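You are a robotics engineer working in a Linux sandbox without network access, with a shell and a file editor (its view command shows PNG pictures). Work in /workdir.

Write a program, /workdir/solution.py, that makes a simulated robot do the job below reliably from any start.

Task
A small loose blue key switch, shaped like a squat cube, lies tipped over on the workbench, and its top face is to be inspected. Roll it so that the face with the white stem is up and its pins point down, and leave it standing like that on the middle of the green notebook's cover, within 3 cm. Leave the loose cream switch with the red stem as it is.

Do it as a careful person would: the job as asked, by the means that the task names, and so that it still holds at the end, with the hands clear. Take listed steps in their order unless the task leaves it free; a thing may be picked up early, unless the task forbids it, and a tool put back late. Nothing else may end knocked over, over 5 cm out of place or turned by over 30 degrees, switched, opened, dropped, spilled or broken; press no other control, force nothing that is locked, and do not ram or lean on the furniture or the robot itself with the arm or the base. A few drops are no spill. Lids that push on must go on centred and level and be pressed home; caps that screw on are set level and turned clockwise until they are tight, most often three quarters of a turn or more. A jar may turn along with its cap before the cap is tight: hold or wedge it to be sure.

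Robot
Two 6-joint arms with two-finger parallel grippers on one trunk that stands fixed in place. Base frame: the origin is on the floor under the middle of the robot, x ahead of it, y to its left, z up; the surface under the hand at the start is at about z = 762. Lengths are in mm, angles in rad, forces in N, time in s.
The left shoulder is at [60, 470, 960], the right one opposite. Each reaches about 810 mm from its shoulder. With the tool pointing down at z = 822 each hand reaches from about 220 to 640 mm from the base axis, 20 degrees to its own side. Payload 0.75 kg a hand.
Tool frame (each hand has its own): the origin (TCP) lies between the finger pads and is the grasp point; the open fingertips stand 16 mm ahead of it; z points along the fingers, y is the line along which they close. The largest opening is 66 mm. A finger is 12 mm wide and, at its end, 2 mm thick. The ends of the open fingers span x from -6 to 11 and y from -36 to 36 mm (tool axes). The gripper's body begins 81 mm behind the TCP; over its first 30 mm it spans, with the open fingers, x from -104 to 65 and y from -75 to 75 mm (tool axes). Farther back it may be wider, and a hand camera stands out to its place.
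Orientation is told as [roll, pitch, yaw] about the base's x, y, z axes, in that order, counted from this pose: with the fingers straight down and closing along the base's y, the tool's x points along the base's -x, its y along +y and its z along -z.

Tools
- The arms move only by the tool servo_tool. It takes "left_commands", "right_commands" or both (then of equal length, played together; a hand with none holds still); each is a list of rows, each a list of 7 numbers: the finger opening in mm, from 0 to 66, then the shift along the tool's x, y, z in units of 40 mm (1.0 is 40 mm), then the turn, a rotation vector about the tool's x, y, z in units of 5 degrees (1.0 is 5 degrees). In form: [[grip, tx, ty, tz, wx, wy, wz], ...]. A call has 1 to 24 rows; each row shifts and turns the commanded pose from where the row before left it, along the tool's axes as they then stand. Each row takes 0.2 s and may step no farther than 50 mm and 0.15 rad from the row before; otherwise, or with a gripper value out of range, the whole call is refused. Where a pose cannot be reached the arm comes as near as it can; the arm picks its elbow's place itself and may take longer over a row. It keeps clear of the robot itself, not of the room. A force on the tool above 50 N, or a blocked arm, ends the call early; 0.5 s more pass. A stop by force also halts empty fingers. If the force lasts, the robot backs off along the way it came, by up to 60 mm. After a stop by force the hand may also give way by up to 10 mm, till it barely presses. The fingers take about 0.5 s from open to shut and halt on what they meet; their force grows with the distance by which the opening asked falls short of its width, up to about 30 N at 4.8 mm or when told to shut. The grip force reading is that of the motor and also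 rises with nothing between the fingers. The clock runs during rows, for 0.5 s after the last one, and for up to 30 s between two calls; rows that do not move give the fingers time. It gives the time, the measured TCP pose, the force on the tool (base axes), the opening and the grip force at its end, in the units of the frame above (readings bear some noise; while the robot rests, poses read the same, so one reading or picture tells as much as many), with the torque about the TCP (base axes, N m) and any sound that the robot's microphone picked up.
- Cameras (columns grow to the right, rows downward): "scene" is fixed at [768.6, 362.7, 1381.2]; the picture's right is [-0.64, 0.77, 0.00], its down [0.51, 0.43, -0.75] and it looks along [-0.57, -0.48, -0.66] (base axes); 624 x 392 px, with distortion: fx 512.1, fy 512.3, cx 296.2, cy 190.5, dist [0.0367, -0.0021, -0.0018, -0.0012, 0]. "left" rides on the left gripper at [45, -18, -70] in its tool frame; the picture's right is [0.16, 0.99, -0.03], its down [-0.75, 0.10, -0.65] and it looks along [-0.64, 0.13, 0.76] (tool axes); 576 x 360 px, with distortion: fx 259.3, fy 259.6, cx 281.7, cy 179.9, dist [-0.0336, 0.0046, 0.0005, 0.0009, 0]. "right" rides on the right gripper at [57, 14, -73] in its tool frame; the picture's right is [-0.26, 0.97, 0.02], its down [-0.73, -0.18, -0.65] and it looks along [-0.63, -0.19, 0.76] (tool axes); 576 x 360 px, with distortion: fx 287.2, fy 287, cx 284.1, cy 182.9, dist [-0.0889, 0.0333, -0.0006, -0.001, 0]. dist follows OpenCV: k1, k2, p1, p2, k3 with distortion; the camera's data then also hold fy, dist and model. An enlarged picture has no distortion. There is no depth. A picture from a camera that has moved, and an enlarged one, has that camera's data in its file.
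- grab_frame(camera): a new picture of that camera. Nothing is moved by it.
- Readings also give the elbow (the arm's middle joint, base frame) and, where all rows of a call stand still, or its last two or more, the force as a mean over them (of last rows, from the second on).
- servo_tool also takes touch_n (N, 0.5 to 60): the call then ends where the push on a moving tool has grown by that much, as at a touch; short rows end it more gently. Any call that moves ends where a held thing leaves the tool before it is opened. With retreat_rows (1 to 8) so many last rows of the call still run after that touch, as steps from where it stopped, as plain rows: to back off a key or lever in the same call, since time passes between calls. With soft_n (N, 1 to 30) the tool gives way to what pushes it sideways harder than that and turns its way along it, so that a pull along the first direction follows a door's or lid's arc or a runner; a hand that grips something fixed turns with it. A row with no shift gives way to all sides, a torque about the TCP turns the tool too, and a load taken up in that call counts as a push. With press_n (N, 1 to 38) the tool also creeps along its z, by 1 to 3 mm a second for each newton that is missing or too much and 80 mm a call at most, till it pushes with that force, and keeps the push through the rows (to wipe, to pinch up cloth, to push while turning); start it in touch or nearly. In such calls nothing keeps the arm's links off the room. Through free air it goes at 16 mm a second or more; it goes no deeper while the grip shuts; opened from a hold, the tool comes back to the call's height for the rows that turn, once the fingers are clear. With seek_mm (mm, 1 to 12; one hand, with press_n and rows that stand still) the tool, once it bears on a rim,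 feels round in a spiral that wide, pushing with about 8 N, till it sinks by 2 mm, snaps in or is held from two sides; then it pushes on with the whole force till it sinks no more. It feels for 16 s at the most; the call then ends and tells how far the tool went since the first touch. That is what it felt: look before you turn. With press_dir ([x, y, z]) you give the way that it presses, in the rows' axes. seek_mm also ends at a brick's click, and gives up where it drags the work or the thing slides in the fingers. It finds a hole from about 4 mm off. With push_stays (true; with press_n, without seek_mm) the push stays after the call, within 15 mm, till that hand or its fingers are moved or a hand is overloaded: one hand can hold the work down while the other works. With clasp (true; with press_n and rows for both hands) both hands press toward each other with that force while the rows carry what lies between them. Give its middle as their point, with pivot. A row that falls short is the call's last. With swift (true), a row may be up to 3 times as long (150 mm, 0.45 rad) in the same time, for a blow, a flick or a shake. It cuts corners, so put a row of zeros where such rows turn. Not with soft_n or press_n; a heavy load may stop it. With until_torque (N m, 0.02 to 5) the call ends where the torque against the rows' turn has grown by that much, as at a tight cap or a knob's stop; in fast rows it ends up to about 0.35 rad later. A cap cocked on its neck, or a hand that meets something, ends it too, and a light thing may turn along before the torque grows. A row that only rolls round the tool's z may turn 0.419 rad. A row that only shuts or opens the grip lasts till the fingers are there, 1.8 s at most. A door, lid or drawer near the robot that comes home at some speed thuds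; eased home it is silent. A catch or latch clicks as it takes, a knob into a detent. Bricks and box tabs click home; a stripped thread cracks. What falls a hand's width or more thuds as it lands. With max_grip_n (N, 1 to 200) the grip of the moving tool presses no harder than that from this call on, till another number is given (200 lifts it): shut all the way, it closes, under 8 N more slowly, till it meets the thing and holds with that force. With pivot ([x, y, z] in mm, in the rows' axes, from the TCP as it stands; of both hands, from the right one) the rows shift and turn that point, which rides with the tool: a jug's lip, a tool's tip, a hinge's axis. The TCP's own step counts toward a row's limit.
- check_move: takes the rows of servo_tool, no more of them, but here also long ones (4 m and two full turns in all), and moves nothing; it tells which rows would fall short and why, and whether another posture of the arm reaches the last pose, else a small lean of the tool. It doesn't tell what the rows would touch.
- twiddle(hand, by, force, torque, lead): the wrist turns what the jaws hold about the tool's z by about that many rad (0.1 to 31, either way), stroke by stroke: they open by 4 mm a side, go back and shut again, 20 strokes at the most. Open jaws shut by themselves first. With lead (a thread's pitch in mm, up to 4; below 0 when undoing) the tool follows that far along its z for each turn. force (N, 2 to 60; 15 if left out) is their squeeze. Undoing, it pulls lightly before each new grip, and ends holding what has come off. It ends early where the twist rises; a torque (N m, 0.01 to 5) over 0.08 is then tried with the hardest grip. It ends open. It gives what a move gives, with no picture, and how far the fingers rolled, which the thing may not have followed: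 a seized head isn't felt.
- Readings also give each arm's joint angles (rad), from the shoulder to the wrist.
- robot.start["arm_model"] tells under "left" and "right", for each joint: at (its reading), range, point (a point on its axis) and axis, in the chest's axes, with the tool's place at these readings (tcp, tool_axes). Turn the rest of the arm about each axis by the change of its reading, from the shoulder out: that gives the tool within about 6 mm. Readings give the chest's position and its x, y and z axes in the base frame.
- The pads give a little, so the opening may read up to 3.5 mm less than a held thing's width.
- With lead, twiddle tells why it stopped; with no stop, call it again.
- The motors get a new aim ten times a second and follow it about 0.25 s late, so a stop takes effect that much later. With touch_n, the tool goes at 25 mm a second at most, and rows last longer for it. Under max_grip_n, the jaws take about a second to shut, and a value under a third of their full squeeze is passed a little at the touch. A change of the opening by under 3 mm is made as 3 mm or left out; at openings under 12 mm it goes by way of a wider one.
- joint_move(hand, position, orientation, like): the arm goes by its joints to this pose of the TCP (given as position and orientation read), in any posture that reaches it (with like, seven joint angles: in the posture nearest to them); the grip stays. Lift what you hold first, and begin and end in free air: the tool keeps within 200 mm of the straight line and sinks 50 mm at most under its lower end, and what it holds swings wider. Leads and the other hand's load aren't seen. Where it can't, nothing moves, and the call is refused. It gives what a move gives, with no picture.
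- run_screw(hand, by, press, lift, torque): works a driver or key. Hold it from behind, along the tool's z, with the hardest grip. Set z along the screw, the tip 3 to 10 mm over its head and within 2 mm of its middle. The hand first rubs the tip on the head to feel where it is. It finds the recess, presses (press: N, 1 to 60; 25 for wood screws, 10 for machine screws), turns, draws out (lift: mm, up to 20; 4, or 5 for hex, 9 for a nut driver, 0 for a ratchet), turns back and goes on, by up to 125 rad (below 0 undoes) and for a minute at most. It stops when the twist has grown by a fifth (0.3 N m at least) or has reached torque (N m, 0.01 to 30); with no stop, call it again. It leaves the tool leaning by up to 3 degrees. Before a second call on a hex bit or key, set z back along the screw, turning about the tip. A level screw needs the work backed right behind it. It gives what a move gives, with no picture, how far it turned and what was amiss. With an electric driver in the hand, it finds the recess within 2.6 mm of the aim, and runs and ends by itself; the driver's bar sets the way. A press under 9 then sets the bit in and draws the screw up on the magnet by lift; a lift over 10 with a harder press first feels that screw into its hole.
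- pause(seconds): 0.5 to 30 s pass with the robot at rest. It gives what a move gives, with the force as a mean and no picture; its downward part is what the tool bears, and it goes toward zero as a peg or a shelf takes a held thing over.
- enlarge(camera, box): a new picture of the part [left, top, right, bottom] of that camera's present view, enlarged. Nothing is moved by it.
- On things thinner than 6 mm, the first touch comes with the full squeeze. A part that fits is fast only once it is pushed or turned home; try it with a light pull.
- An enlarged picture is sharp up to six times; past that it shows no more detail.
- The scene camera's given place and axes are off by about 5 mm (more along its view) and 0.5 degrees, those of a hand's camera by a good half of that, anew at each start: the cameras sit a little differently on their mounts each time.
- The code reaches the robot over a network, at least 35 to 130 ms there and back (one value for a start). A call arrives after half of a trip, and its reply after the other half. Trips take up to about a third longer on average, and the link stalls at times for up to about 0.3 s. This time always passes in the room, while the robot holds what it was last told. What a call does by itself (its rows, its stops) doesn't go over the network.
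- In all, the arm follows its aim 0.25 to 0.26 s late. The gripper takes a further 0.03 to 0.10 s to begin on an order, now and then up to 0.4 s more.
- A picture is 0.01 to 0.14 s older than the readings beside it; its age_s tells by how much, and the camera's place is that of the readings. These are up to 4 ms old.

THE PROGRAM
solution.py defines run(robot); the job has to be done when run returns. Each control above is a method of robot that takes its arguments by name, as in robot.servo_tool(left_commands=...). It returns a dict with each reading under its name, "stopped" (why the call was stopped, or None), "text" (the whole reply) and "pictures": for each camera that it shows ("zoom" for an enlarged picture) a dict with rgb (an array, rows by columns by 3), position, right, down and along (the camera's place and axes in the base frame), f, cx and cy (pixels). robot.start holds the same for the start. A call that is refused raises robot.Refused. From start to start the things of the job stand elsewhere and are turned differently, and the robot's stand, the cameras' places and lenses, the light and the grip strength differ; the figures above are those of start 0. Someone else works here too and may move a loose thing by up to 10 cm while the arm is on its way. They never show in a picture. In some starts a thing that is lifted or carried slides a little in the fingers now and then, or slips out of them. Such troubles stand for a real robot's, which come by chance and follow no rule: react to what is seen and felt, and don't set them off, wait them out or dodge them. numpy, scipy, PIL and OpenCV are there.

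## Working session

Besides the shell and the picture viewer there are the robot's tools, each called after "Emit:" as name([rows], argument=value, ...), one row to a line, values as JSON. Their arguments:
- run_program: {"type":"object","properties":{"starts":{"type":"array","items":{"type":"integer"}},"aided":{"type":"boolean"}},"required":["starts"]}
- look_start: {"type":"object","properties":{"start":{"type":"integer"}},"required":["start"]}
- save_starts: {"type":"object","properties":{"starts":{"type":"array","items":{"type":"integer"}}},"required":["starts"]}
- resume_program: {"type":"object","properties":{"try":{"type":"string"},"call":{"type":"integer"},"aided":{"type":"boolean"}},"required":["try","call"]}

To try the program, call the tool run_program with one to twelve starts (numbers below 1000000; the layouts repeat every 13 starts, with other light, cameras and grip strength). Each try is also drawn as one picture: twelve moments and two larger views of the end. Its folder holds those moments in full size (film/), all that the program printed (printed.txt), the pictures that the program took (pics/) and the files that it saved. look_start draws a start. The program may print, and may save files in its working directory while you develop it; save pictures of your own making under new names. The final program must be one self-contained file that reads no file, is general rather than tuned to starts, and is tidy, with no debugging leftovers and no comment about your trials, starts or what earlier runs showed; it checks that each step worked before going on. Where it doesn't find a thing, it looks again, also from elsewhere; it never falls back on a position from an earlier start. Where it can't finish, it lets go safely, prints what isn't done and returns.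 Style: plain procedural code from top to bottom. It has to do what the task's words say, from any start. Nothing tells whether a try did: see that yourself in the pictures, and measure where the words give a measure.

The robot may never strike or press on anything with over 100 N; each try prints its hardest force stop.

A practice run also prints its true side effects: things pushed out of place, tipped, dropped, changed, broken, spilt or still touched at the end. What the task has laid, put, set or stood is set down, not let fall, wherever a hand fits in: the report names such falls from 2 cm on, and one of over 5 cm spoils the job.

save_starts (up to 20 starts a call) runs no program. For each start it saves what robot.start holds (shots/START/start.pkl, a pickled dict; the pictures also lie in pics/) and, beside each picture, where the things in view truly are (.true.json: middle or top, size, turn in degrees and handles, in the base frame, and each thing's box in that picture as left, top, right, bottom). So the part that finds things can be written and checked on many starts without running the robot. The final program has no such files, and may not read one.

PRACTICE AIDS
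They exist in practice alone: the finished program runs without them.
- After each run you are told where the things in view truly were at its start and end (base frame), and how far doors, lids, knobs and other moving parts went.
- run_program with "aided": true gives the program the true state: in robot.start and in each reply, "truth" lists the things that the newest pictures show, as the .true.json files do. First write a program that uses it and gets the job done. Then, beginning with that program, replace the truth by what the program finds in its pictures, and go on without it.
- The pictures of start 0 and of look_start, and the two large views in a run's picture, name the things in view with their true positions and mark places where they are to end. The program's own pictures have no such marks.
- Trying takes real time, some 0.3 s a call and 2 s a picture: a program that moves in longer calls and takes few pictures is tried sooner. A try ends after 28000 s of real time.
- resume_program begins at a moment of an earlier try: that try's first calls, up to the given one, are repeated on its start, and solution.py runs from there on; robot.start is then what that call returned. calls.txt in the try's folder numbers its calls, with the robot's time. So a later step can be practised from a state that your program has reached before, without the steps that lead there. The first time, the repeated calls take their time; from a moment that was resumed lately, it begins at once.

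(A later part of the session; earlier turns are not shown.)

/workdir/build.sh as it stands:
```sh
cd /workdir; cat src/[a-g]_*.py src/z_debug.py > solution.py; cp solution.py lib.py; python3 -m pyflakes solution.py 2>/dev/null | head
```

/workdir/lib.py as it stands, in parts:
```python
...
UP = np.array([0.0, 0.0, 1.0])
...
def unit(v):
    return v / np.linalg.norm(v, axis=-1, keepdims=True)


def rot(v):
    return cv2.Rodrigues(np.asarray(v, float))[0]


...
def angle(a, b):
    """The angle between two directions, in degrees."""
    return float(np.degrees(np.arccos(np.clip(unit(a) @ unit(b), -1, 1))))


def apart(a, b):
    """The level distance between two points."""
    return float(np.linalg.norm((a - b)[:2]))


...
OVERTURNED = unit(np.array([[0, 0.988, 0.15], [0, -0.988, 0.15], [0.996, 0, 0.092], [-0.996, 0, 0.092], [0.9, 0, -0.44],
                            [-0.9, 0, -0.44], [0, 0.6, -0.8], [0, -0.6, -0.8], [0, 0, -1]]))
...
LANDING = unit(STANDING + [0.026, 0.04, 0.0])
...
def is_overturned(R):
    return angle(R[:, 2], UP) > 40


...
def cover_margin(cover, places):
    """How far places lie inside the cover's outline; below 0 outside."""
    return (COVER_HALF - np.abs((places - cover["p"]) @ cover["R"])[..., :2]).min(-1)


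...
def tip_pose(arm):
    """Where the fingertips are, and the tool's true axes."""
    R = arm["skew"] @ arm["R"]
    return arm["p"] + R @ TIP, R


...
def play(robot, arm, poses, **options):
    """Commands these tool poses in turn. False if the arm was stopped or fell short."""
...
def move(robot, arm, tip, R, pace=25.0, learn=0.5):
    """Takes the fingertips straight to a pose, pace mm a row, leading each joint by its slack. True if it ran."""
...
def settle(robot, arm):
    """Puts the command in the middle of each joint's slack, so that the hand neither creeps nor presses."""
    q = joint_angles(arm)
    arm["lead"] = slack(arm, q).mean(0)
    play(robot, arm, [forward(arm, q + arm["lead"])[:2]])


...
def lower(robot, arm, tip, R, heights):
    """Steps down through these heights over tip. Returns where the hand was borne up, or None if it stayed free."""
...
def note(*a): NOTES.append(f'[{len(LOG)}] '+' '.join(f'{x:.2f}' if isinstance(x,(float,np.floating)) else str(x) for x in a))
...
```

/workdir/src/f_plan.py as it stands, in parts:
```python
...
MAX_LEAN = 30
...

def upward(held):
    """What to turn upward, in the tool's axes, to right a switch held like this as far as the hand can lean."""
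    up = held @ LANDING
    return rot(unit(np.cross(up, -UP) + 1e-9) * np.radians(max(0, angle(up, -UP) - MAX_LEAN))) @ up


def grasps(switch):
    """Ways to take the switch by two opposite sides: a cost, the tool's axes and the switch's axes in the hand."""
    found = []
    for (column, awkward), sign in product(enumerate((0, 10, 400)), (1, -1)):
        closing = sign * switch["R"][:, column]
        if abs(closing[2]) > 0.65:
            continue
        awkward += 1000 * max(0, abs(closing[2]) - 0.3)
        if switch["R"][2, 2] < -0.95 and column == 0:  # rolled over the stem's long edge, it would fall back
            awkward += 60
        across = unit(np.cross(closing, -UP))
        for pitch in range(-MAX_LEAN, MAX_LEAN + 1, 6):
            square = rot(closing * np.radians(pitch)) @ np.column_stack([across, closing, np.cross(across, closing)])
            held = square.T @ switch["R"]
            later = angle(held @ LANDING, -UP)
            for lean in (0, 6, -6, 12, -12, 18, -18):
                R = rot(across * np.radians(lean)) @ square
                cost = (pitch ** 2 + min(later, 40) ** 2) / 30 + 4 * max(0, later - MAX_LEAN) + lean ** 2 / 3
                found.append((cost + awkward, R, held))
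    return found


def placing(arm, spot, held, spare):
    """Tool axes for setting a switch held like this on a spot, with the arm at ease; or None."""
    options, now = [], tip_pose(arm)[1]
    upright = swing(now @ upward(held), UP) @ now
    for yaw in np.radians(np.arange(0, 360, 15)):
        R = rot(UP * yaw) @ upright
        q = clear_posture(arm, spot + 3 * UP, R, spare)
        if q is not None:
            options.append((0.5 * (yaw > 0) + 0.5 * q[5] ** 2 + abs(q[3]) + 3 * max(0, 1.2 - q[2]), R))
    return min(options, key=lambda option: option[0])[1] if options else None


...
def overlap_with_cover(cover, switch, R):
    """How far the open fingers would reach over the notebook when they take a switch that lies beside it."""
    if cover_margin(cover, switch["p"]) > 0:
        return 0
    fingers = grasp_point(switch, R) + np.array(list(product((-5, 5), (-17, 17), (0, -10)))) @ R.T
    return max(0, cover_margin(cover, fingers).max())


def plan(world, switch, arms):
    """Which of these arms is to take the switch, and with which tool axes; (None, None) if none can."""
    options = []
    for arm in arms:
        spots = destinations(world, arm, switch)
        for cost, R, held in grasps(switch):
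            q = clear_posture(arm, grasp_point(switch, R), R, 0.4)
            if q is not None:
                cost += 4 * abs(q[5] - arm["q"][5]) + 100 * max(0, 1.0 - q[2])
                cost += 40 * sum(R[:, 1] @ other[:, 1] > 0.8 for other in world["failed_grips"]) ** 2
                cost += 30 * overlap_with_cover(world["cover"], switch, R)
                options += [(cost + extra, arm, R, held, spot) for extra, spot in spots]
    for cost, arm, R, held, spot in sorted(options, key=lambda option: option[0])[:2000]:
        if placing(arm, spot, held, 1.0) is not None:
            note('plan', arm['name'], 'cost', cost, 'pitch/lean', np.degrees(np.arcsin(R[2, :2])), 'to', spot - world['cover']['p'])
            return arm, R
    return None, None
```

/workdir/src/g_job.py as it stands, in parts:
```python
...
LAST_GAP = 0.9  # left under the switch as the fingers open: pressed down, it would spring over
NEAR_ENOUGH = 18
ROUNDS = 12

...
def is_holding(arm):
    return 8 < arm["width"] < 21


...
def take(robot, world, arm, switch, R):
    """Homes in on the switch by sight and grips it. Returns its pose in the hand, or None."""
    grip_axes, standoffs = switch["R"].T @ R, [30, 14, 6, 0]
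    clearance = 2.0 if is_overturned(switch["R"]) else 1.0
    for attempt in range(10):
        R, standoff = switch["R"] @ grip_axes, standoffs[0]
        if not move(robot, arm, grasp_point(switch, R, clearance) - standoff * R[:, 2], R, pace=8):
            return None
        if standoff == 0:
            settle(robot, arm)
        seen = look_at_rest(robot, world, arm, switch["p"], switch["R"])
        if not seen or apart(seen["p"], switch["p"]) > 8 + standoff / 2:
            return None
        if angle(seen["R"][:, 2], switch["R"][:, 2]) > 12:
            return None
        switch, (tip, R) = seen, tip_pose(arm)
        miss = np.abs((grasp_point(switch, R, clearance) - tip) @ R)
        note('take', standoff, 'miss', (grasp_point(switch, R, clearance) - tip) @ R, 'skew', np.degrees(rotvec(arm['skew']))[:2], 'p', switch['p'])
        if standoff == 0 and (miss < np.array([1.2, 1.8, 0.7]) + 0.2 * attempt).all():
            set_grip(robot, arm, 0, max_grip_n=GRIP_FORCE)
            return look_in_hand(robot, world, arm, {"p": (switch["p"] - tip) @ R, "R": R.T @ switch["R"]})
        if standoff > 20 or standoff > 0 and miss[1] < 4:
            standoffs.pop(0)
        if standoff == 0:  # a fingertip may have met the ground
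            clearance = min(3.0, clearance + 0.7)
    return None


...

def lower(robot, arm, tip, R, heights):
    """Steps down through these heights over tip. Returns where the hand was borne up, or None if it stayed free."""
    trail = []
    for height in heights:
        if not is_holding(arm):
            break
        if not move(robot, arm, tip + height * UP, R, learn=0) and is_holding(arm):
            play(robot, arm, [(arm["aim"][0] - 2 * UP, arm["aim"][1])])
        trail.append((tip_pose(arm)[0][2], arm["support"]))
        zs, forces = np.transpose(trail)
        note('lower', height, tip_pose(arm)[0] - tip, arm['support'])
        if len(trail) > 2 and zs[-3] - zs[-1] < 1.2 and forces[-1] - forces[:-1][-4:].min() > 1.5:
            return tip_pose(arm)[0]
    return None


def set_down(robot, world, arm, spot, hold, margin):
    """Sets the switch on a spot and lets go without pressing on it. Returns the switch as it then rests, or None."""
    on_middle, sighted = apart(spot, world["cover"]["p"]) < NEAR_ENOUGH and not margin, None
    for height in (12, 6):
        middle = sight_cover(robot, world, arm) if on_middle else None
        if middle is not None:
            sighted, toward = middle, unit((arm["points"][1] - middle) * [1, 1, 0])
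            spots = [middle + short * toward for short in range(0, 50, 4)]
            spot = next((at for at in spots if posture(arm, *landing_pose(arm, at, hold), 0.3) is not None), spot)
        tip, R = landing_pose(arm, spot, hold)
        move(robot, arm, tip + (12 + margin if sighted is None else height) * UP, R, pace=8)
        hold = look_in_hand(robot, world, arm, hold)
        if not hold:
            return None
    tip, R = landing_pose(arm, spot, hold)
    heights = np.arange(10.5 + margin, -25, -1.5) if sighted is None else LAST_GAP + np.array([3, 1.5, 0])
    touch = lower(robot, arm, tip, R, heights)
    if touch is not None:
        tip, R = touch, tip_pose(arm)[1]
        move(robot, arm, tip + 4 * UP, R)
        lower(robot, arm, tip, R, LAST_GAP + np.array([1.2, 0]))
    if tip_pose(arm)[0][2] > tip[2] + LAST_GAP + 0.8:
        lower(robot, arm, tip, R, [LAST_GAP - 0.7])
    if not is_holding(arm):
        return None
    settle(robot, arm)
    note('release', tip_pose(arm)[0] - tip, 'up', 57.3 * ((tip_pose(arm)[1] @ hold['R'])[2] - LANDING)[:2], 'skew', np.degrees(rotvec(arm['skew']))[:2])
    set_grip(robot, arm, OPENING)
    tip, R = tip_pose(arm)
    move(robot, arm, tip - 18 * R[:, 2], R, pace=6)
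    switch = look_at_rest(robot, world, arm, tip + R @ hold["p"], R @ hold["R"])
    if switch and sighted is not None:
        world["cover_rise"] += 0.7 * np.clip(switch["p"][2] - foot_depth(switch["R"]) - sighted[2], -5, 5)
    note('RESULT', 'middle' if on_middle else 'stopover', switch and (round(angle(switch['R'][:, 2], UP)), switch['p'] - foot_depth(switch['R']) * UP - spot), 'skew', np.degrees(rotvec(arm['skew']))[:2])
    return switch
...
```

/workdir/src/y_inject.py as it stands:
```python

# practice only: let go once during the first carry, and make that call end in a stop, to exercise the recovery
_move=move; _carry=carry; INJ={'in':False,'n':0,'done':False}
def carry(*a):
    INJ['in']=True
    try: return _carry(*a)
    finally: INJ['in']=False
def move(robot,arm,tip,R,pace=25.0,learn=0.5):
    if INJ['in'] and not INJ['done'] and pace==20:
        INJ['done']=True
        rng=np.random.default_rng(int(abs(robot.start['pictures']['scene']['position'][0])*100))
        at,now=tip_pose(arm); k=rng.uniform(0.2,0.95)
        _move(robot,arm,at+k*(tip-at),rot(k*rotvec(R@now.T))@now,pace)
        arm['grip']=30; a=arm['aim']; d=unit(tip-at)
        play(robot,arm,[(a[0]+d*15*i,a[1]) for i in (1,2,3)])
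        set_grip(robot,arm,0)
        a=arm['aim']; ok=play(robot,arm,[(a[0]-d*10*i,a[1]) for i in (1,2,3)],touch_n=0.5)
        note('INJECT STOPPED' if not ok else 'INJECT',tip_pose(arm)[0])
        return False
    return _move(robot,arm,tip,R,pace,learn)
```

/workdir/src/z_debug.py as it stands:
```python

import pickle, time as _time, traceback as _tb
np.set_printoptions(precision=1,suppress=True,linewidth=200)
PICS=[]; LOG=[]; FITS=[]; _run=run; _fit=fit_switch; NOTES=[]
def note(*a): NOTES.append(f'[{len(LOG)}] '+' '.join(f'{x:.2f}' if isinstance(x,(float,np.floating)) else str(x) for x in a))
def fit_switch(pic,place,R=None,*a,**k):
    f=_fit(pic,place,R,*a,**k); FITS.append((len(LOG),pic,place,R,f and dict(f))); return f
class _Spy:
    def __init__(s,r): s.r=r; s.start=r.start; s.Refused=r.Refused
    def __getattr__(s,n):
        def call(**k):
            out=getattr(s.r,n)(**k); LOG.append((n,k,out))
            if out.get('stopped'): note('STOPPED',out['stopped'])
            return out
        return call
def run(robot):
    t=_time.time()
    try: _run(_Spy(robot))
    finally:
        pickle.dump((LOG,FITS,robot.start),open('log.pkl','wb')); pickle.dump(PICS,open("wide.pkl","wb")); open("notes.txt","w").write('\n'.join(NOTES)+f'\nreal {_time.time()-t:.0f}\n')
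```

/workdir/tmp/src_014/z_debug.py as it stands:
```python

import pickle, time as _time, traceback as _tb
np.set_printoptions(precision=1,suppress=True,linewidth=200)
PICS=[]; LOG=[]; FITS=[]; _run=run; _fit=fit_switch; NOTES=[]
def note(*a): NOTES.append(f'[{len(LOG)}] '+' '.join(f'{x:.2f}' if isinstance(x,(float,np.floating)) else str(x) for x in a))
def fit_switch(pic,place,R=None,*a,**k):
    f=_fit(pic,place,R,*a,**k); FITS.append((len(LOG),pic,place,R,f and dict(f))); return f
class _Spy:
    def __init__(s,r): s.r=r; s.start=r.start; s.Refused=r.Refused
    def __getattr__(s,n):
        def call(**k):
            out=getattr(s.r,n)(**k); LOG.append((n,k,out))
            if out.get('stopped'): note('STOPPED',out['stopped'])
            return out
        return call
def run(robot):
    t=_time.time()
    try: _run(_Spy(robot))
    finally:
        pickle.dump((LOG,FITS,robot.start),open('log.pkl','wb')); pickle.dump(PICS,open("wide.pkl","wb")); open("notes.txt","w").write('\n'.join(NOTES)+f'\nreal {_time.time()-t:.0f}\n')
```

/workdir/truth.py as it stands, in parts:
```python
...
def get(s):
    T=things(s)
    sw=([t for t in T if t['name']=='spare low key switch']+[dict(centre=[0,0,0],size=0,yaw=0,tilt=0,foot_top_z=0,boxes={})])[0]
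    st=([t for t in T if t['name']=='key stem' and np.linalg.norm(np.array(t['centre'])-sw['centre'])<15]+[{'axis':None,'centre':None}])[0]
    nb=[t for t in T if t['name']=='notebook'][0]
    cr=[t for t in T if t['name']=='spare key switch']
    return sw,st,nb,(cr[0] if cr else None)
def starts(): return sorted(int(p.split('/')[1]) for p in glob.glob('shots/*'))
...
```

```bash
cd /workdir && python3 - <<'E'
import pickle,numpy as np
LOG,FITS,st=pickle.load(open('runs/017_start305/log.pkl','rb'))
for i in list(range(99,112))+list(range(126,140))+list(range(176,186)):
    n,k,o=LOG[i]
    T=o.get('truth') or []
    T=T.get('things',T) if isinstance(T,dict) else T
    t=[(t['centre'],t['tilt'],t['foot_top_z']) for t in T if t.get('name')=='spare low key switch']
    print(i+1,n,list(o.get('pictures',{})),o.get('right_position'),o.get('right_orientation'),o.get('right_grip_width'),t, [l for l in o['text'].split('\n') if 'sound' in l.lower()])
E
```

```text
100 servo_tool [] [504.8, -295.5, 776.8] [0.051, 0.538, -0.066] 30.4 [([492.0, -294.0, 767.0], 116, [758.0, 776.0])] []
101 enlarge ['zoom'] None None None [([492.0, -294.0, 767.0], 116, [758.0, 776.0])] []
102 servo_tool [] [504.6, -295.7, 776.8] [0.051, 0.536, -0.066] 30.4 [([492.0, -294.0, 767.0], 116, [758.0, 776.0])] []
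103 servo_tool [] [504.6, -295.7, 776.7] [0.052, 0.534, -0.065] 30.4 [([492.0, -294.0, 767.0], 116, [758.0, 776.0])] []
104 enlarge ['zoom'] None None None [([492.0, -294.0, 767.0], 116, [758.0, 776.0])] []
105 servo_tool [] [504.7, -296.0, 776.9] [0.05, 0.534, -0.066] 14.3 [([492.0, -295.0, 767.0], 117, [758.0, 776.0])] []
106 servo_tool [] [521.6, -297.6, 807.2] [0.049, 0.529, -0.072] 14.3 [([510.0, -296.0, 797.0], 117, [788.0, 807.0])] []
107 grab_frame ['scene'] None None None [([510.0, -296.0, 797.0], 117, [788.0, 807.0])] []
108 servo_tool [] [518.8, -334.5, 806.2] [-0.014, -0.489, -0.368] 14.3 [([520.0, -328.0, 794.0], 58, [785.0, 803.0])] []
109 grab_frame ['scene'] None None None [([520.0, -328.0, 794.0], 58, [785.0, 803.0])] []
110 servo_tool [] [520.7, -334.6, 804.5] [-0.005, -0.491, -0.37] 14.3 [([522.0, -328.0, 792.0], 58, [783.0, 802.0])] []
111 servo_tool [] [522.8, -333.4, 805.2] [-0.005, -0.496, -0.365] 14.3 [([523.0, -326.0, 793.0], 58, [784.0, 802.0])] []
112 servo_tool [] [521.4, -334.0, 802.6] [-0.002, -0.497, -0.372] 14.3 [([523.0, -327.0, 790.0], 58, [781.0, 800.0])] []
127 servo_tool [] [521.9, -334.6, 780.5] [-0.002, -0.498, -0.372] 14.3 [([523.0, -327.0, 767.0], 56, [757.0, 776.0])] []
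128 servo_tool [] [522.1, -334.0, 779.5] [-0.009, -0.499, -0.352] 14.3 [([523.0, -326.0, 766.0], 56, [756.0, 775.0])] []
129 servo_tool [] [522.5, -333.9, 779.4] [-0.002, -0.501, -0.375] 14.3 [([524.0, -326.0, 766.0], 56, [756.0, 775.0])] []
130 servo_tool [] [521.0, -333.5, 781.4] [-0.001, -0.49, -0.375] 14.3 [([522.0, -326.0, 767.0], 57, [758.0, 777.0])] []
131 servo_tool [] [521.6, -334.5, 781.8] [-0.005, -0.496, -0.377] 14.3 [([522.0, -327.0, 768.0], 56, [759.0, 777.0])] []
132 servo_tool [] [523.6, -332.5, 781.4] [0.009, -0.505, -0.381] 14.3 [([524.0, -325.0, 767.0], 56, [758.0, 777.0])] []
133 servo_tool [] [522.5, -332.2, 779.8] [0.004, -0.498, -0.37] 14.3 [([523.0, -324.0, 766.0], 56, [757.0, 775.0])] []
134 servo_tool [] [521.6, -332.2, 779.5] [0.0, -0.494, -0.367] 14.3 [([523.0, -325.0, 766.0], 57, [756.0, 775.0])] []
135 servo_tool [] [522.9, -331.1, 779.8] [0.01, -0.496, -0.371] 30.4 [([540.0, -330.0, 767.0], 180, [761.0, 772.0])] []
136 servo_tool [] [512.8, -328.6, 794.1] [0.005, -0.494, -0.365] 30.4 [([540.0, -330.0, 767.0], 180, [761.0, 772.0])] []
137 enlarge ['zoom'] None None None [([540.0, -330.0, 767.0], 180, [761.0, 772.0])] []
138 servo_tool [] [493.2, -321.1, 828.2] [0.003, -0.494, -0.365] 30.4 [([540.0, -330.0, 767.0], 180, [761.0, 772.0])] []
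139 servo_tool [] [500.3, -323.2, 972.0] [0.047, -0.006, 0.321] 30.4 [([540.0, -330.0, 767.0], 180, [761.0, 772.0])] []
140 servo_tool [] [273.4, -470.9, 975.0] [0.035, 0.007, 0.005] 30.4 [([540.0, -330.0, 767.0], 180, [761.0, 772.0])] []
177 servo_tool [] [502.4, -304.3, 778.1] [-0.077, 0.48, 1.256] 14.3 [([503.0, -311.0, 772.0], 120, [762.0, 782.0])] []
178 servo_tool [] [504.2, -303.9, 784.0] [-0.085, 0.477, 1.251] 14.3 [([505.0, -311.0, 778.0], 120, [768.0, 788.0])] []
179 servo_tool [] [501.9, -305.2, 779.4] [-0.077, 0.487, 1.257] 14.3 [([503.0, -312.0, 773.0], 120, [763.0, 784.0])] []
180 servo_tool [] [501.4, -305.6, 779.0] [-0.075, 0.487, 1.256] 14.3 [([502.0, -313.0, 773.0], 120, [763.0, 783.0])] []
181 servo_tool [] [501.0, -306.1, 779.4] [-0.075, 0.49, 1.257] 14.3 [([502.0, -313.0, 773.0], 119, [763.0, 784.0])] []
182 servo_tool [] [501.2, -306.5, 779.6] [-0.078, 0.492, 1.254] 30.4 [([503.0, -328.0, 767.0], 180, [761.0, 772.0])] []
183 servo_tool [] [502.9, -296.7, 796.4] [-0.081, 0.487, 1.257] 30.4 [([503.0, -328.0, 767.0], 180, [761.0, 772.0])] []
184 enlarge ['zoom'] None None None [([503.0, -328.0, 767.0], 180, [761.0, 772.0])] []
185 servo_tool [] [505.0, -275.9, 831.5] [-0.082, 0.489, 1.257] 30.4 [([503.0, -328.0, 767.0], 180, [761.0, 772.0])] []
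186 servo_tool [] [496.3, -289.3, 970.5] [0.04, 0.0, 0.391] 30.4 [([503.0, -328.0, 767.0], 180, [761.0, 772.0])] []
```

```bash
cd /workdir && sed -n 108,116p runs/017_start305/calls.txt | cut -c1-150; cat > solution.py <<'E'
import numpy as np
from scipy.spatial.transform import Rotation
def run(robot):
    o=robot.start
    R=Rotation.from_euler("xyz",o["right_orientation"]).as_matrix()@np.diag([-1,1,-1.])
    def step(d):
        o=robot.servo_tool(right_commands=[[0,*(np.array([0,0,d])@R/40),0,0,0]])
        t=[(t['centre'],t['tilt']) for t in o['truth'] if t.get('name')=='spare low key switch']
        print(d,o['right_position'],o['right_orientation'],o['right_wrist_force'],t)
    for i in range(8): step(-2)
    for i in range(24): step(-0.6)
    for i in range(24): step(1.0)
E
python3 - <<'E'
import pickle,glob,collections
c=collections.Counter()
for d in glob.glob('/workdir/runs/01[57]*/log.pkl'):
    LOG,F,st=pickle.load(open(d,'rb')); seq=[]
    for n,k,o in LOG:
        if n=='grab_frame' or n=='enlarge':
            if k['camera']=='scene':
                T=o.get('truth') or []
                for t in T:
                    if t['name']=='spare low key switch' and n=='enlarge' and (not seq or seq[-1]!=t['tilt']): seq.append(t['tilt'])
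    print(d,seq)
E
```

```text
108 140.7 s servo_tool
109 140.8 s grab_frame
110 143.0 s servo_tool
111 144.2 s servo_tool
112 145.3 s servo_tool
113 146.4 s servo_tool
114 147.6 s servo_tool
115 148.7 s servo_tool
116 149.9 s servo_tool
/workdir/runs/015_start205/log.pkl [27, 3]
/workdir/runs/015_start301/log.pkl [27, 3]
/workdir/runs/017_start302/log.pkl [3, 143, 180, 116, 180, 143, 82, 27, 3]
/workdir/runs/017_start310/log.pkl [27, 180]
/workdir/runs/015_start310/log.pkl [27, 180, 116, 180, 143, 82, 27, 3]
/workdir/runs/015_start311/log.pkl [27, 116, 27, 3]
/workdir/runs/017_start311/log.pkl [27, 143, 180, 116, 180]
/workdir/runs/017_start305/log.pkl [27, 180, 116, 180, 116, 180, 116, 180, 116, 180, 116, 180]
/workdir/runs/015_start302/log.pkl [3, 143, 82, 27, 3]
/workdir/runs/015_start305/log.pkl [27, 116]
```

Emit:
resume_program(try="017_start305", call=112, aided=true)

```text
start 305: the program ran to its end; ended at 187 s after 56 calls; force stops 0; side effects: spare low is still touched; spare low was lifted, not slid; picture: runs/018_start305/film.png
truly, at the start (base frame, mm): spare low key switch middle [457.0, -152.0, 764.0], turned 70.0 degrees; notebook middle [401.0, -441.0, 765.0], turned -32.0 degrees; key stem middle [460.0, -153.0, 769.0], slid to -0.0 (shut 0.0, open 3.0); spare key switch middle [466.0, 147.0, 766.0], turned -141.0 degrees; alcohol bottle cap middle [424.0, -686.0, 877.0], turned -162.0 degrees; row four number one low key switch middle [604.0, 10.0, 774.0], turned 48.0 degrees; alcohol bottle middle [424.0, -686.0, 820.0], turned -162.0 degrees; row four number two low key switch middle [616.0, 24.0, 774.0], turned 48.0 degrees; row three number one key switch middle [624.0, 5.0, 772.0], turned 48.0 degrees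; row four number three low key switch middle [629.0, 37.0, 774.0], turned 48.0 degrees; row two number one key switch middle [635.0, -11.0, 772.0], turned 48.0 degrees; row three number two key switch middle [642.0, 25.0, 772.0], turned 48.0 degrees; row one number one key switch middle [645.0, -27.0, 773.0], turned 48.0 degrees; row four number four low key switch middle [641.0, 51.0, 774.0], turned 48.0 degrees; row two number two key switch middle [650.0, 6.0, 772.0], turned 48.0 degrees; row one number two key switch middle [657.0, -13.0, 773.0], turned 48.0 degrees
truly, at the end (base frame, mm): spare low key switch middle [516.0, -329.0, 766.0], turned 157.0 degrees; notebook middle [401.0, -441.0, 765.0], turned -32.0 degrees; key stem middle [521.0, -331.0, 769.0], slid to -0.0 (shut 0.0, open 3.0); black test lead middle [675.0, -438.0, 766.0]; diode tray middle [717.0, -288.0, 766.0], turned -89.0 degrees; red test lead middle [647.0, -560.0, 766.0]; test lead plug middle [759.0, -502.0, 800.0], turned -91.0 degrees; test lead plug middle [759.0, -532.0, 800.0], turned -91.0 degrees; row one number one key switch middle [645.0, -27.0, 773.0], turned 48.0 degrees; row two number one key switch middle [635.0, -11.0, 772.0], turned 48.0 degrees; row one number two key switch middle [657.0, -13.0, 773.0], turned 48.0 degrees; row four number one low key switch middle [604.0, 10.0, 774.0], turned 48.0 degrees; row three number one key switch middle [624.0, 5.0, 772.0], turned 48.0 degrees; multimeter middle [822.0, -519.0, 777.0], turned -91.0 degrees; row two number two key switch middle [650.0, 6.0, 772.0], turned 48.0 degrees; row one number three key switch middle [669.0, 1.0, 772.0], turned 48.0 degrees
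truly, parts that move: key stem slides from 0 (shut) to 3 (open) mm: -0 at the start, -0 to -0 on the way, -0 at the end; multimeter dial turns from 0 (shut) to 120 (open) degrees: 0 at the start, 0 to 0 on the way, 0 at the end
3, -334.0, 777.5] [-0.002, -0.503, -0.366] [-4.6, -1.4, 14.5] [([523.0, -326.0, 766.0], 58)]
1.0 [522.4, -334.0, 777.5] [-0.002, -0.503, -0.366] [-5.1, -1.9, 12.8] [([523.0, -326.0, 766.0], 58)]
1.0 [522.4, -334.0, 777.5] [-0.002, -0.502, -0.365] [-3.7, -2.3, 11.2] [([523.0, -326.0, 766.0], 58)]
1.0 [522.4, -334.0, 777.5] [-0.003, -0.503, -0.361] [-3.4, -1.6, 9.6] [([523.0, -326.0, 766.0], 58)]
1.0 [522.4, -333.9, 777.5] [-0.007, -0.501, -0.356] [-2.6, -2.0, 7.9] [([523.0, -326.0, 766.0], 58)]
1.0 [522.3, -333.9, 777.5] [-0.007, -0.501, -0.352] [-1.4, -2.2, 6.0] [([523.0, -326.0, 766.0], 58)]
1.0 [522.3, -333.9, 777.6] [-0.009, -0.499, -0.352] [-0.5, -0.8, 5.8] [([523.0, -326.0, 766.0], 58)]
1.0 [522.2, -333.9, 777.6] [-0.009, -0.499, -0.352] [0.2, -1.1, 3.8] [([523.0, -326.0, 766.0], 58)]
1.0 [522.0, -333.8, 777.6] [-0.009, -0.497, -0.353] [1.7, -0.6, 1.5] [([522.0, -326.0, 766.0], 58)]
1.0 [521.6, -333.7, 777.6] [-0.009, -0.496, -0.353] [2.8, -1.0, 2.0] [([522.0, -326.0, 766.0], 58)]
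1.0 [521.3, -333.7, 777.6] [-0.009, -0.494, -0.354] [6.5, 0.7, 0.8] [([522.0, -326.0, 766.0], 58)]
1.0 [520.8, -333.6, 777.6] [-0.009, -0.49, -0.356] [3.4, -0.1, 0.0] [([521.0, -326.0, 766.0], 59)]
1.0 [520.5, -333.6, 777.6] [-0.009, -0.491, -0.358] [6.0, 0.3, -1.5] [([521.0, -326.0, 766.0], 59)]
1.0 [519.8, -333.9, 777.6] [-0.011, -0.487, -0.358] [3.1, -0.3, -1.4] [([520.0, -326.0, 766.0], 59)]
1.0 [519.6, -333.9, 777.6] [-0.012, -0.487, -0.356] [5.2, 2.4, -2.4] [([520.0, -326.0, 766.0], 59)]
1.0 [518.8, -334.2, 777.8] [-0.016, -0.483, -0.356] [9.4, 2.4, -4.1] [([519.0, -327.0, 766.0], 59)]
1.0 [518.4, -334.3, 777.9] [-0.018, -0.482, -0.354] [8.9, 4.2, -4.4] [([519.0, -327.0, 766.0], 59)]
1.0 [518.3, -334.3, 777.9] [-0.018, -0.482, -0.354] [8.7, 2.5, -5.6] [([519.0, -327.0, 766.0], 59)]
1.0 [517.9, -334.2, 777.6] [-0.019, -0.478, -0.356] [6.5, 2.0, -5.2] [([518.0, -327.0, 766.0], 59)]
1.0 [517.6, -334.4, 777.6] [-0.019, -0.478, -0.356] [10.6, 3.6, -6.5] [([518.0, -327.0, 766.0], 59)]
1.0 [516.8, -334.8, 777.7] [-0.023, -0.475, -0.353] [7.5, 2.5, -7.0] [([517.0, -328.0, 766.0], 59)]
1.0 [516.6, -334.9, 777.7] [-0.025, -0.473, -0.353] [9.9, 4.5, -7.6] [([517.0, -328.0, 766.0], 59)]
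1.0 [515.8, -335.1, 777.7] [-0.028, -0.471, -0.351] [7.0, 3.5, -7.5] [([517.0, -328.0, 766.0], 60)]
1.0 [515.4, -335.3, 777.8] [-0.029, -0.47, -0.349] [5.7, 2.4, -8.1] [([516.0, -328.0, 766.0], 60)]
1.0 [515.3, -335.6, 777.7] [-0.031, -0.467, -0.349] [9.1, 3.3, -9.3] [([516.0, -329.0, 766.0], 60)]
```

```bash
cd /workdir && head -33 runs/018_start305/printed.txt
```

```text
-2 [521.1, -334.1, 799.7] [-0.005, -0.494, -0.367] [-0.5, -0.3, 4.4] [([522.0, -327.0, 788.0], 58)]
-2 [520.4, -333.8, 797.1] [-0.007, -0.491, -0.363] [-1.1, 0.0, 5.1] [([521.0, -327.0, 785.0], 58)]
-2 [520.7, -333.9, 795.8] [-0.007, -0.491, -0.363] [0.5, 1.0, 5.9] [([521.0, -327.0, 784.0], 58)]
-2 [520.5, -333.8, 793.1] [-0.007, -0.491, -0.363] [0.4, 1.5, 6.0] [([521.0, -327.0, 781.0], 58)]
-2 [520.8, -333.8, 791.3] [-0.007, -0.491, -0.363] [0.4, 0.7, 6.7] [([522.0, -327.0, 779.0], 58)]
-2 [520.7, -333.8, 789.6] [-0.007, -0.491, -0.363] [-0.2, 0.3, 5.6] [([522.0, -326.0, 777.0], 58)]
-2 [520.8, -333.7, 787.0] [-0.007, -0.491, -0.365] [0.0, -0.5, 5.4] [([522.0, -326.0, 775.0], 58)]
-2 [520.8, -333.7, 785.4] [-0.007, -0.491, -0.363] [-0.3, -0.1, 6.0] [([522.0, -326.0, 773.0], 58)]
-0.6 [520.9, -333.7, 785.0] [-0.007, -0.491, -0.363] [0.3, 0.9, 5.8] [([522.0, -326.0, 773.0], 58)]
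-0.6 [521.1, -333.6, 784.5] [-0.005, -0.494, -0.363] [3.3, 0.9, 6.1] [([522.0, -326.0, 772.0], 58)]
-0.6 [520.8, -333.7, 783.6] [-0.007, -0.492, -0.363] [0.6, 1.0, 5.9] [([522.0, -326.0, 771.0], 58)]
-0.6 [520.8, -333.7, 783.6] [-0.007, -0.492, -0.363] [2.0, 0.8, 5.6] [([522.0, -326.0, 771.0], 58)]
-0.6 [520.3, -334.0, 781.8] [-0.009, -0.49, -0.361] [-1.1, -0.5, 5.4] [([521.0, -327.0, 770.0], 58)]
-0.6 [520.8, -333.7, 781.7] [-0.007, -0.492, -0.363] [1.7, 1.0, 5.8] [([521.0, -326.0, 769.0], 58)]
-0.6 [520.8, -333.7, 781.7] [-0.007, -0.492, -0.363] [0.2, 0.7, 4.7] [([521.0, -326.0, 769.0], 58)]
-0.6 [520.7, -333.9, 781.1] [-0.005, -0.492, -0.367] [2.6, 1.1, 5.5] [([521.0, -326.0, 769.0], 58)]
-0.6 [520.7, -333.9, 781.1] [-0.005, -0.492, -0.367] [3.0, 1.5, 5.6] [([521.0, -326.0, 769.0], 58)]
-0.6 [520.6, -334.0, 780.4] [-0.005, -0.492, -0.367] [1.7, 1.7, 5.8] [([521.0, -326.0, 768.0], 58)]
-0.6 [520.1, -334.2, 778.8] [-0.007, -0.49, -0.367] [-1.5, -1.8, 5.5] [([521.0, -327.0, 767.0], 58)]
-0.6 [520.4, -334.1, 778.9] [-0.005, -0.492, -0.367] [0.8, 0.5, 5.7] [([521.0, -326.0, 767.0], 58)]
-0.6 [520.1, -334.1, 777.8] [-0.007, -0.49, -0.367] [-0.8, -1.1, 6.4] [([521.0, -327.0, 766.0], 58)]
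-0.6 [520.2, -334.1, 777.8] [-0.007, -0.492, -0.367] [0.1, -0.8, 7.0] [([521.0, -327.0, 766.0], 58)]
-0.6 [520.5, -334.1, 777.8] [-0.005, -0.494, -0.365] [0.6, -0.7, 6.8] [([521.0, -326.0, 766.0], 58)]
-0.6 [520.6, -334.1, 777.8] [-0.007, -0.494, -0.365] [-3.2, -1.6, 9.2] [([521.0, -326.0, 766.0], 58)]
-0.6 [520.8, -334.2, 777.6] [-0.007, -0.494, -0.365] [-3.6, -1.8, 8.6] [([521.0, -326.0, 766.0], 58)]
-0.6 [521.3, -334.1, 777.6] [-0.005, -0.497, -0.365] [0.1, 0.6, 9.1] [([522.0, -326.0, 766.0], 58)]
-0.6 [521.5, -333.9, 777.8] [-0.005, -0.497, -0.365] [0.7, 0.4, 8.7] [([522.0, -326.0, 766.0], 58)]
-0.6 [521.6, -333.9, 777.7] [-0.005, -0.497, -0.363] [-4.2, -1.6, 11.4] [([522.0, -326.0, 766.0], 58)]
-0.6 [521.7, -333.9, 777.7] [-0.005, -0.497, -0.363] [-3.0, -1.5, 11.7] [([522.0, -326.0, 766.0], 58)]
-0.6 [521.8, -333.9, 777.7] [-0.003, -0.499, -0.363] [-5.3, -2.8, 12.0] [([522.0, -326.0, 766.0], 58)]
-0.6 [522.0, -333.8, 777.6] [-0.003, -0.501, -0.363] [-7.1, -2.6, 13.4] [([522.0, -326.0, 766.0], 58)]
-0.6 [522.3, -334.0, 777.5] [-0.002, -0.503, -0.366] [-4.6, -1.4, 14.5] [([523.0, -326.0, 766.0], 58)]
1.0 [522.4, -334.0, 777.5] [-0.002, -0.503, -0.366] [-5.1, -1.9, 12.8] [([523.0, -326.0, 766.0], 58)]
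```

```bash
cd /workdir && export OMP_NUM_THREADS=1 && python3 - <<'E'
import re,glob,numpy as np
dr=[];ex=[];n=[]
for f in glob.glob('runs/01[234]*/notes.txt'):
    first=None;k=0
    for l in open(f):
        if ' near ' in l: first=np.array(re.search(r'near \[(.*?)\]',l).group(1).split(),float); n.append(k); k=0
        m=re.search(r'take (\d+) miss \[(.*?)\].* p \[(.*?)\]',l)
        if m:
            k+=1
            p=np.array(m.group(3).split(),float); miss=np.array(m.group(2).split(),float)
            dr.append((np.linalg.norm((p-first)[:2]),f)); ex.append((miss[2]-int(m.group(1)),int(m.group(1)),f))
print(sorted(dr)[-6:]); print(sorted(ex)[-6:]); print(sorted(ex)[:3]); print(np.bincount(n))
import truth
ms=[]
for s in truth.starts():
    try: sw,st,nb,cr=truth.get(s)
    except Exception: continue
    a=np.radians(nb['yaw']); d=np.array(sw['centre'])-nb['centre']
    l=np.abs([d[0]*np.cos(a)+d[1]*np.sin(a),-d[0]*np.sin(a)+d[1]*np.cos(a)])
    ms.append(round(float((l-np.array(nb['size'][:2])/2).max())))
print(sorted(ms)[:15])
E
grep -c "RESULT stopover" runs/01[234]*/notes.txt | grep -v ":0"; grep -h "RESULT stopover" runs/01[234]*/notes.txt
```

```text
[(np.float64(2.1377558326432133), 'runs/013_start10/notes.txt'), (np.float64(2.202271554554519), 'runs/013_start55/notes.txt'), (np.float64(2.3537204591879752), 'runs/014_start208/notes.txt'), (np.float64(2.5553864678361236), 'runs/013_start55/notes.txt'), (np.float64(2.9068883707497517), 'runs/013_start55/notes.txt'), (np.float64(3.0232432915661884), 'runs/013_start55/notes.txt')]
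[(np.float64(2.8000000000000007), 14, 'runs/014_start209/notes.txt'), (np.float64(3.0), 6, 'runs/012_start1/notes.txt'), (np.float64(3.2), 0, 'runs/012_start7/notes.txt'), (np.float64(3.4), 0, 'runs/012_start7/notes.txt'), (np.float64(3.9000000000000004), 6, 'runs/014_start209/notes.txt'), (np.float64(5.5), 6, 'runs/014_start202/notes.txt')]
[(np.float64(-2.9000000000000004), 14, 'runs/012_start1/notes.txt'), (np.float64(-2.9), 6, 'runs/012_start1/notes.txt'), (np.float64(-2.8000000000000007), 30, 'runs/012_start7/notes.txt')]
[73  0  0  0  9  4  1  0  1]
[89, 89, 90, 90, 90, 90, 90, 90, 90, 121, 123, 123, 124, 124, 124]
runs/012_start0/notes.txt:1
runs/012_start1/notes.txt:1
runs/012_start4/notes.txt:1
runs/012_start7/notes.txt:1
runs/013_start19/notes.txt:1
runs/013_start35/notes.txt:1
runs/013_start8/notes.txt:1
runs/013_start9/notes.txt:1
runs/014_start202/notes.txt:1
runs/014_start203/notes.txt:1
runs/014_start204/notes.txt:1
runs/014_start208/notes.txt:1
runs/014_start209/notes.txt:1
[45] RESULT stopover (3, array([ 0.7, -0.7, -1.5])) skew [ 1.5 -3.9]
[45] RESULT stopover (3, array([ 0.6, -0. ,  1.5])) skew [2.7 0.8]
[45] RESULT stopover (27, array([ 0.2, -1.4,  3.9])) skew [-3.7 -1.5]
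[60] RESULT stopover (3, array([-0.1,  0.7,  2.5])) skew [ 2.8 -0.6]
[44] RESULT stopover (27, array([1.6, 2.4, 0.2])) skew [ 1.7 -0.3]
[50] RESULT stopover (3, array([ 1.6, -1.8, -0.2])) skew [-5.4  0.2]
[48] RESULT stopover (3, array([-0. , -1.5,  0.8])) skew [-1.   1.1]
[51] RESULT stopover (27, array([-5.6, -2.7, -1. ])) skew [-5.7  1. ]
[53] RESULT stopover (27, array([-0.5, -0.8,  1.4])) skew [ 1.6 -0.1]
[51] RESULT stopover (3, array([-0.5,  0.6,  0.3])) skew [-0.   0.9]
[50] RESULT stopover (26, array([-0.7,  4.3, -1.9])) skew [-5.1  1.2]
[52] RESULT stopover (27, array([1.9, 1.2, 1. ])) skew [-0.3 -3.4]
[107] RESULT stopover (3, array([-0.3,  1.3, -1. ])) skew [2.2 0.6]
```

```bash
cd /workdir && cp -r src tmp/src_017 && python3 - <<'E'
import re
def sub(path,old,new):
    s=open(path).read(); assert s.count(old)==1,(path,old,s.count(old)); open(path,'w').write(s.replace(old,new))
f='src/f_plan.py'
s=open(f).read()
a=s.index('def upward(held)'); b=s.index('def placing(')
s=s[:a]+'''def upward(held):
    """What to turn upward, in the tool's axes, to right a switch held like this as far as the hand can lean."""
    up = held @ LANDING
    if angle(up, -UP) > MAX_LEAN + 32:  # let go at that tilt it would tumble: aim at the best rest within reach
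        up = held @ min(OVERTURNED, key=lambda rest: 10 * max(angle(held @ rest, -UP), MAX_LEAN + 5) + angle(rest, UP))
    return rot(unit(np.cross(up, -UP) + 1e-9) * np.radians(max(0, angle(up, -UP) - MAX_LEAN))) @ up


def grasps(switch):
    """Ways to take the switch by two opposite sides: a cost, the tool's axes and the switch's axes in the hand."""
    found = []
    slants = [(pitch, 0) for pitch in range(-MAX_LEAN, MAX_LEAN + 1, 6)] + [(0, twist) for twist in (-36, -18, 18, 36)]
    for (column, awkward), sign, (pitch, twist) in product(enumerate((0, 10, 400)), (1, -1), slants):
        closing = sign * rot(UP * np.radians(twist)) @ switch["R"][:, column]
        if abs(closing[2]) > 0.65:
            continue
        across = unit(np.cross(closing, -UP))
        square = rot(closing * np.radians(pitch)) @ np.column_stack([across, closing, np.cross(across, closing)])
        held = square.T @ switch["R"]
        up = upward(held)
        cost = (pitch ** 2 + angle(up, -UP) ** 2) / 30 + 4 * angle(up, held @ LANDING)
        cost += awkward + 1000 * max(0, abs(closing[2]) - 0.3) + 100 * np.sqrt(abs(twist))
        found += [(cost + lean ** 2 / 3, rot(across * np.radians(lean)) @ square, held) for lean in range(-18, 19, 6)]
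    return found


'''+s[b:]
open(f,'w').write(s)
sub(f,'''np.array(list(product((-5, 5), (-17, 17), (0, -10)))) @ R.T
    return max(0, cover_margin(cover, fingers).max())''','''np.array(list(product((-6, 6), (-20, 20), (0, -14)))) @ R.T
    return max(0, cover_margin(cover, fingers).max() + 3)''')
sub(f,'cost += 30 * overlap','cost += 100 * overlap')
g='src/g_job.py'
sub(g,'''    grip_axes, standoffs = switch["R"].T @ R, [30, 14, 6, 0]
    clearance = 2.0 if is_overturned(switch["R"]) else 1.0
''','''    grip_axes, place, standoffs = switch["R"].T @ R, switch["p"], [30, 14, 6, 0]
    clearance = 2.0 if is_overturned(switch["R"]) else 1.0
''')
sub(g,'''        if not seen or apart(seen["p"], switch["p"]) > 8 + standoff / 2:
            return None
        if angle(seen["R"][:, 2], switch["R"][:, 2]) > 12:
            return None
''','''        if not seen or apart(seen["p"], place) > 8 or angle(seen["R"][:, 2], switch["R"][:, 2]) > 12:
            return None
''')
sub(g,'''        if standoff > 20 or standoff > 0 and miss[1] < 4:
''','''        if standoff < 10 and miss[2] > standoff + 7:  # the fingers have come down on something
            return None
        if standoff > 20 or standoff > 0 and miss[1] < 4:
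''')
s=open(g).read()
a=s.index('def lower('); b=s.index('def set_down(')
s=s[:a]+'''def feel_down(robot, arm, depth):
    """Sinks in small steps, by depth at most, till the hand is borne up. True if it is."""
    trail = []
    while len(trail) * FEEL_STEP < depth and is_holding(arm):
        play(robot, arm, [(arm["aim"][0] - FEEL_STEP * UP, arm["aim"][1])])
        trail.append((tip_pose(arm)[0][2], arm["support"]))
        heights, forces = np.transpose(trail[-4:])
        note('feel', tip_pose(arm)[0], arm['support'])
        if len(trail) > 4 and heights[0] - heights[-1] < 0.9 and forces[-1] - forces.min() > 2:
            return True
    return False


def hover(robot, arm, tip, R):
    """Steps down to just above the pose at which the held switch would touch."""
    for height in (3, 1.5, 0):
        move(robot, arm, tip + (LAST_GAP + height) * UP, R, learn=0)
        note('hover', height, tip_pose(arm)[0] - tip, arm['support'])
    if tip_pose(arm)[0][2] > tip[2] + LAST_GAP + 0.8:
        move(robot, arm, tip + (LAST_GAP - 0.7) * UP, R, learn=0)
    settle(robot, arm)


'''+s[b:]
a=s.index('    heights = np.arange(10.5'); b=s.index("    note('release'")
s=s[:a]+'''    if sighted is None and feel_down(robot, arm, 40 + margin):
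        tip, R = tip_pose(arm)
    hover(robot, arm, tip, R)
    if not is_holding(arm):
        return None
'''+s[b:]
open(g,'w').write(s)
sub(g,'NEAR_ENOUGH = 18\n','FEEL_STEP = 1.2\nNEAR_ENOUGH = 18\n')
E
sed -n '/^def set_down/,/^def withdraw/p' src/g_job.py; grep -B14 -A1 "RESULT stopover (2" runs/013_start35/notes.txt runs/014_start203/notes.txt -h | cut -c1-140
```

```text
def set_down(robot, world, arm, spot, hold, margin):
    """Sets the switch on a spot and lets go without pressing on it. Returns the switch as it then rests, or None."""
    on_middle, sighted = apart(spot, world["cover"]["p"]) < NEAR_ENOUGH and not margin, None
    for height in (12, 6):
        middle = sight_cover(robot, world, arm) if on_middle else None
        if middle is not None:
            sighted, toward = middle, unit((arm["points"][1] - middle) * [1, 1, 0])
            spots = [middle + short * toward for short in range(0, 50, 4)]
            spot = next((at for at in spots if posture(arm, *landing_pose(arm, at, hold), 0.3) is not None), spot)
        tip, R = landing_pose(arm, spot, hold)
        move(robot, arm, tip + (12 + margin if sighted is None else height) * UP, R, pace=8)
        hold = look_in_hand(robot, world, arm, hold)
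        if not hold:
            return None
    tip, R = landing_pose(arm, spot, hold)
    if sighted is None and feel_down(robot, arm, 40 + margin):
        tip, R = tip_pose(arm)
    hover(robot, arm, tip, R)
    if not is_holding(arm):
        return None
    note('release', tip_pose(arm)[0] - tip, 'up', 57.3 * ((tip_pose(arm)[1] @ hold['R'])[2] - LANDING)[:2], 'skew', np.degrees(rotvec(arm['skew']))[:2])
    set_grip(robot, arm, OPENING)
    tip, R = tip_pose(arm)
    move(robot, arm, tip - 18 * R[:, 2], R, pace=6)
    switch = look_at_rest(robot, world, arm, tip + R @ hold["p"], R @ hold["R"])
    if switch and sighted is not None:
        world["cover_rise"] += 0.7 * np.clip(switch["p"][2] - foot_depth(switch["R"]) - sighted[2], -5, 5)
    note('RESULT', 'middle' if on_middle else 'stopover', switch and (round(angle(switch['R'][:, 2], UP)), switch['p'] - foot_depth(switch['R']) * UP - spot), 'skew', np.degrees(rotvec(arm['skew']))[:2])
    return switch


def withdraw(robot, arm):
```

```bash
cd /workdir && sed -i 's/+ 100 \* np.sqrt(abs(twist))/+ 20 * abs(twist)/' src/f_plan.py && sh build.sh && cat src/[a-g]_*.py src/y_inject.py src/z_debug.py > solution.py && python3 -c "import solution"
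```

```text
(no output)
```

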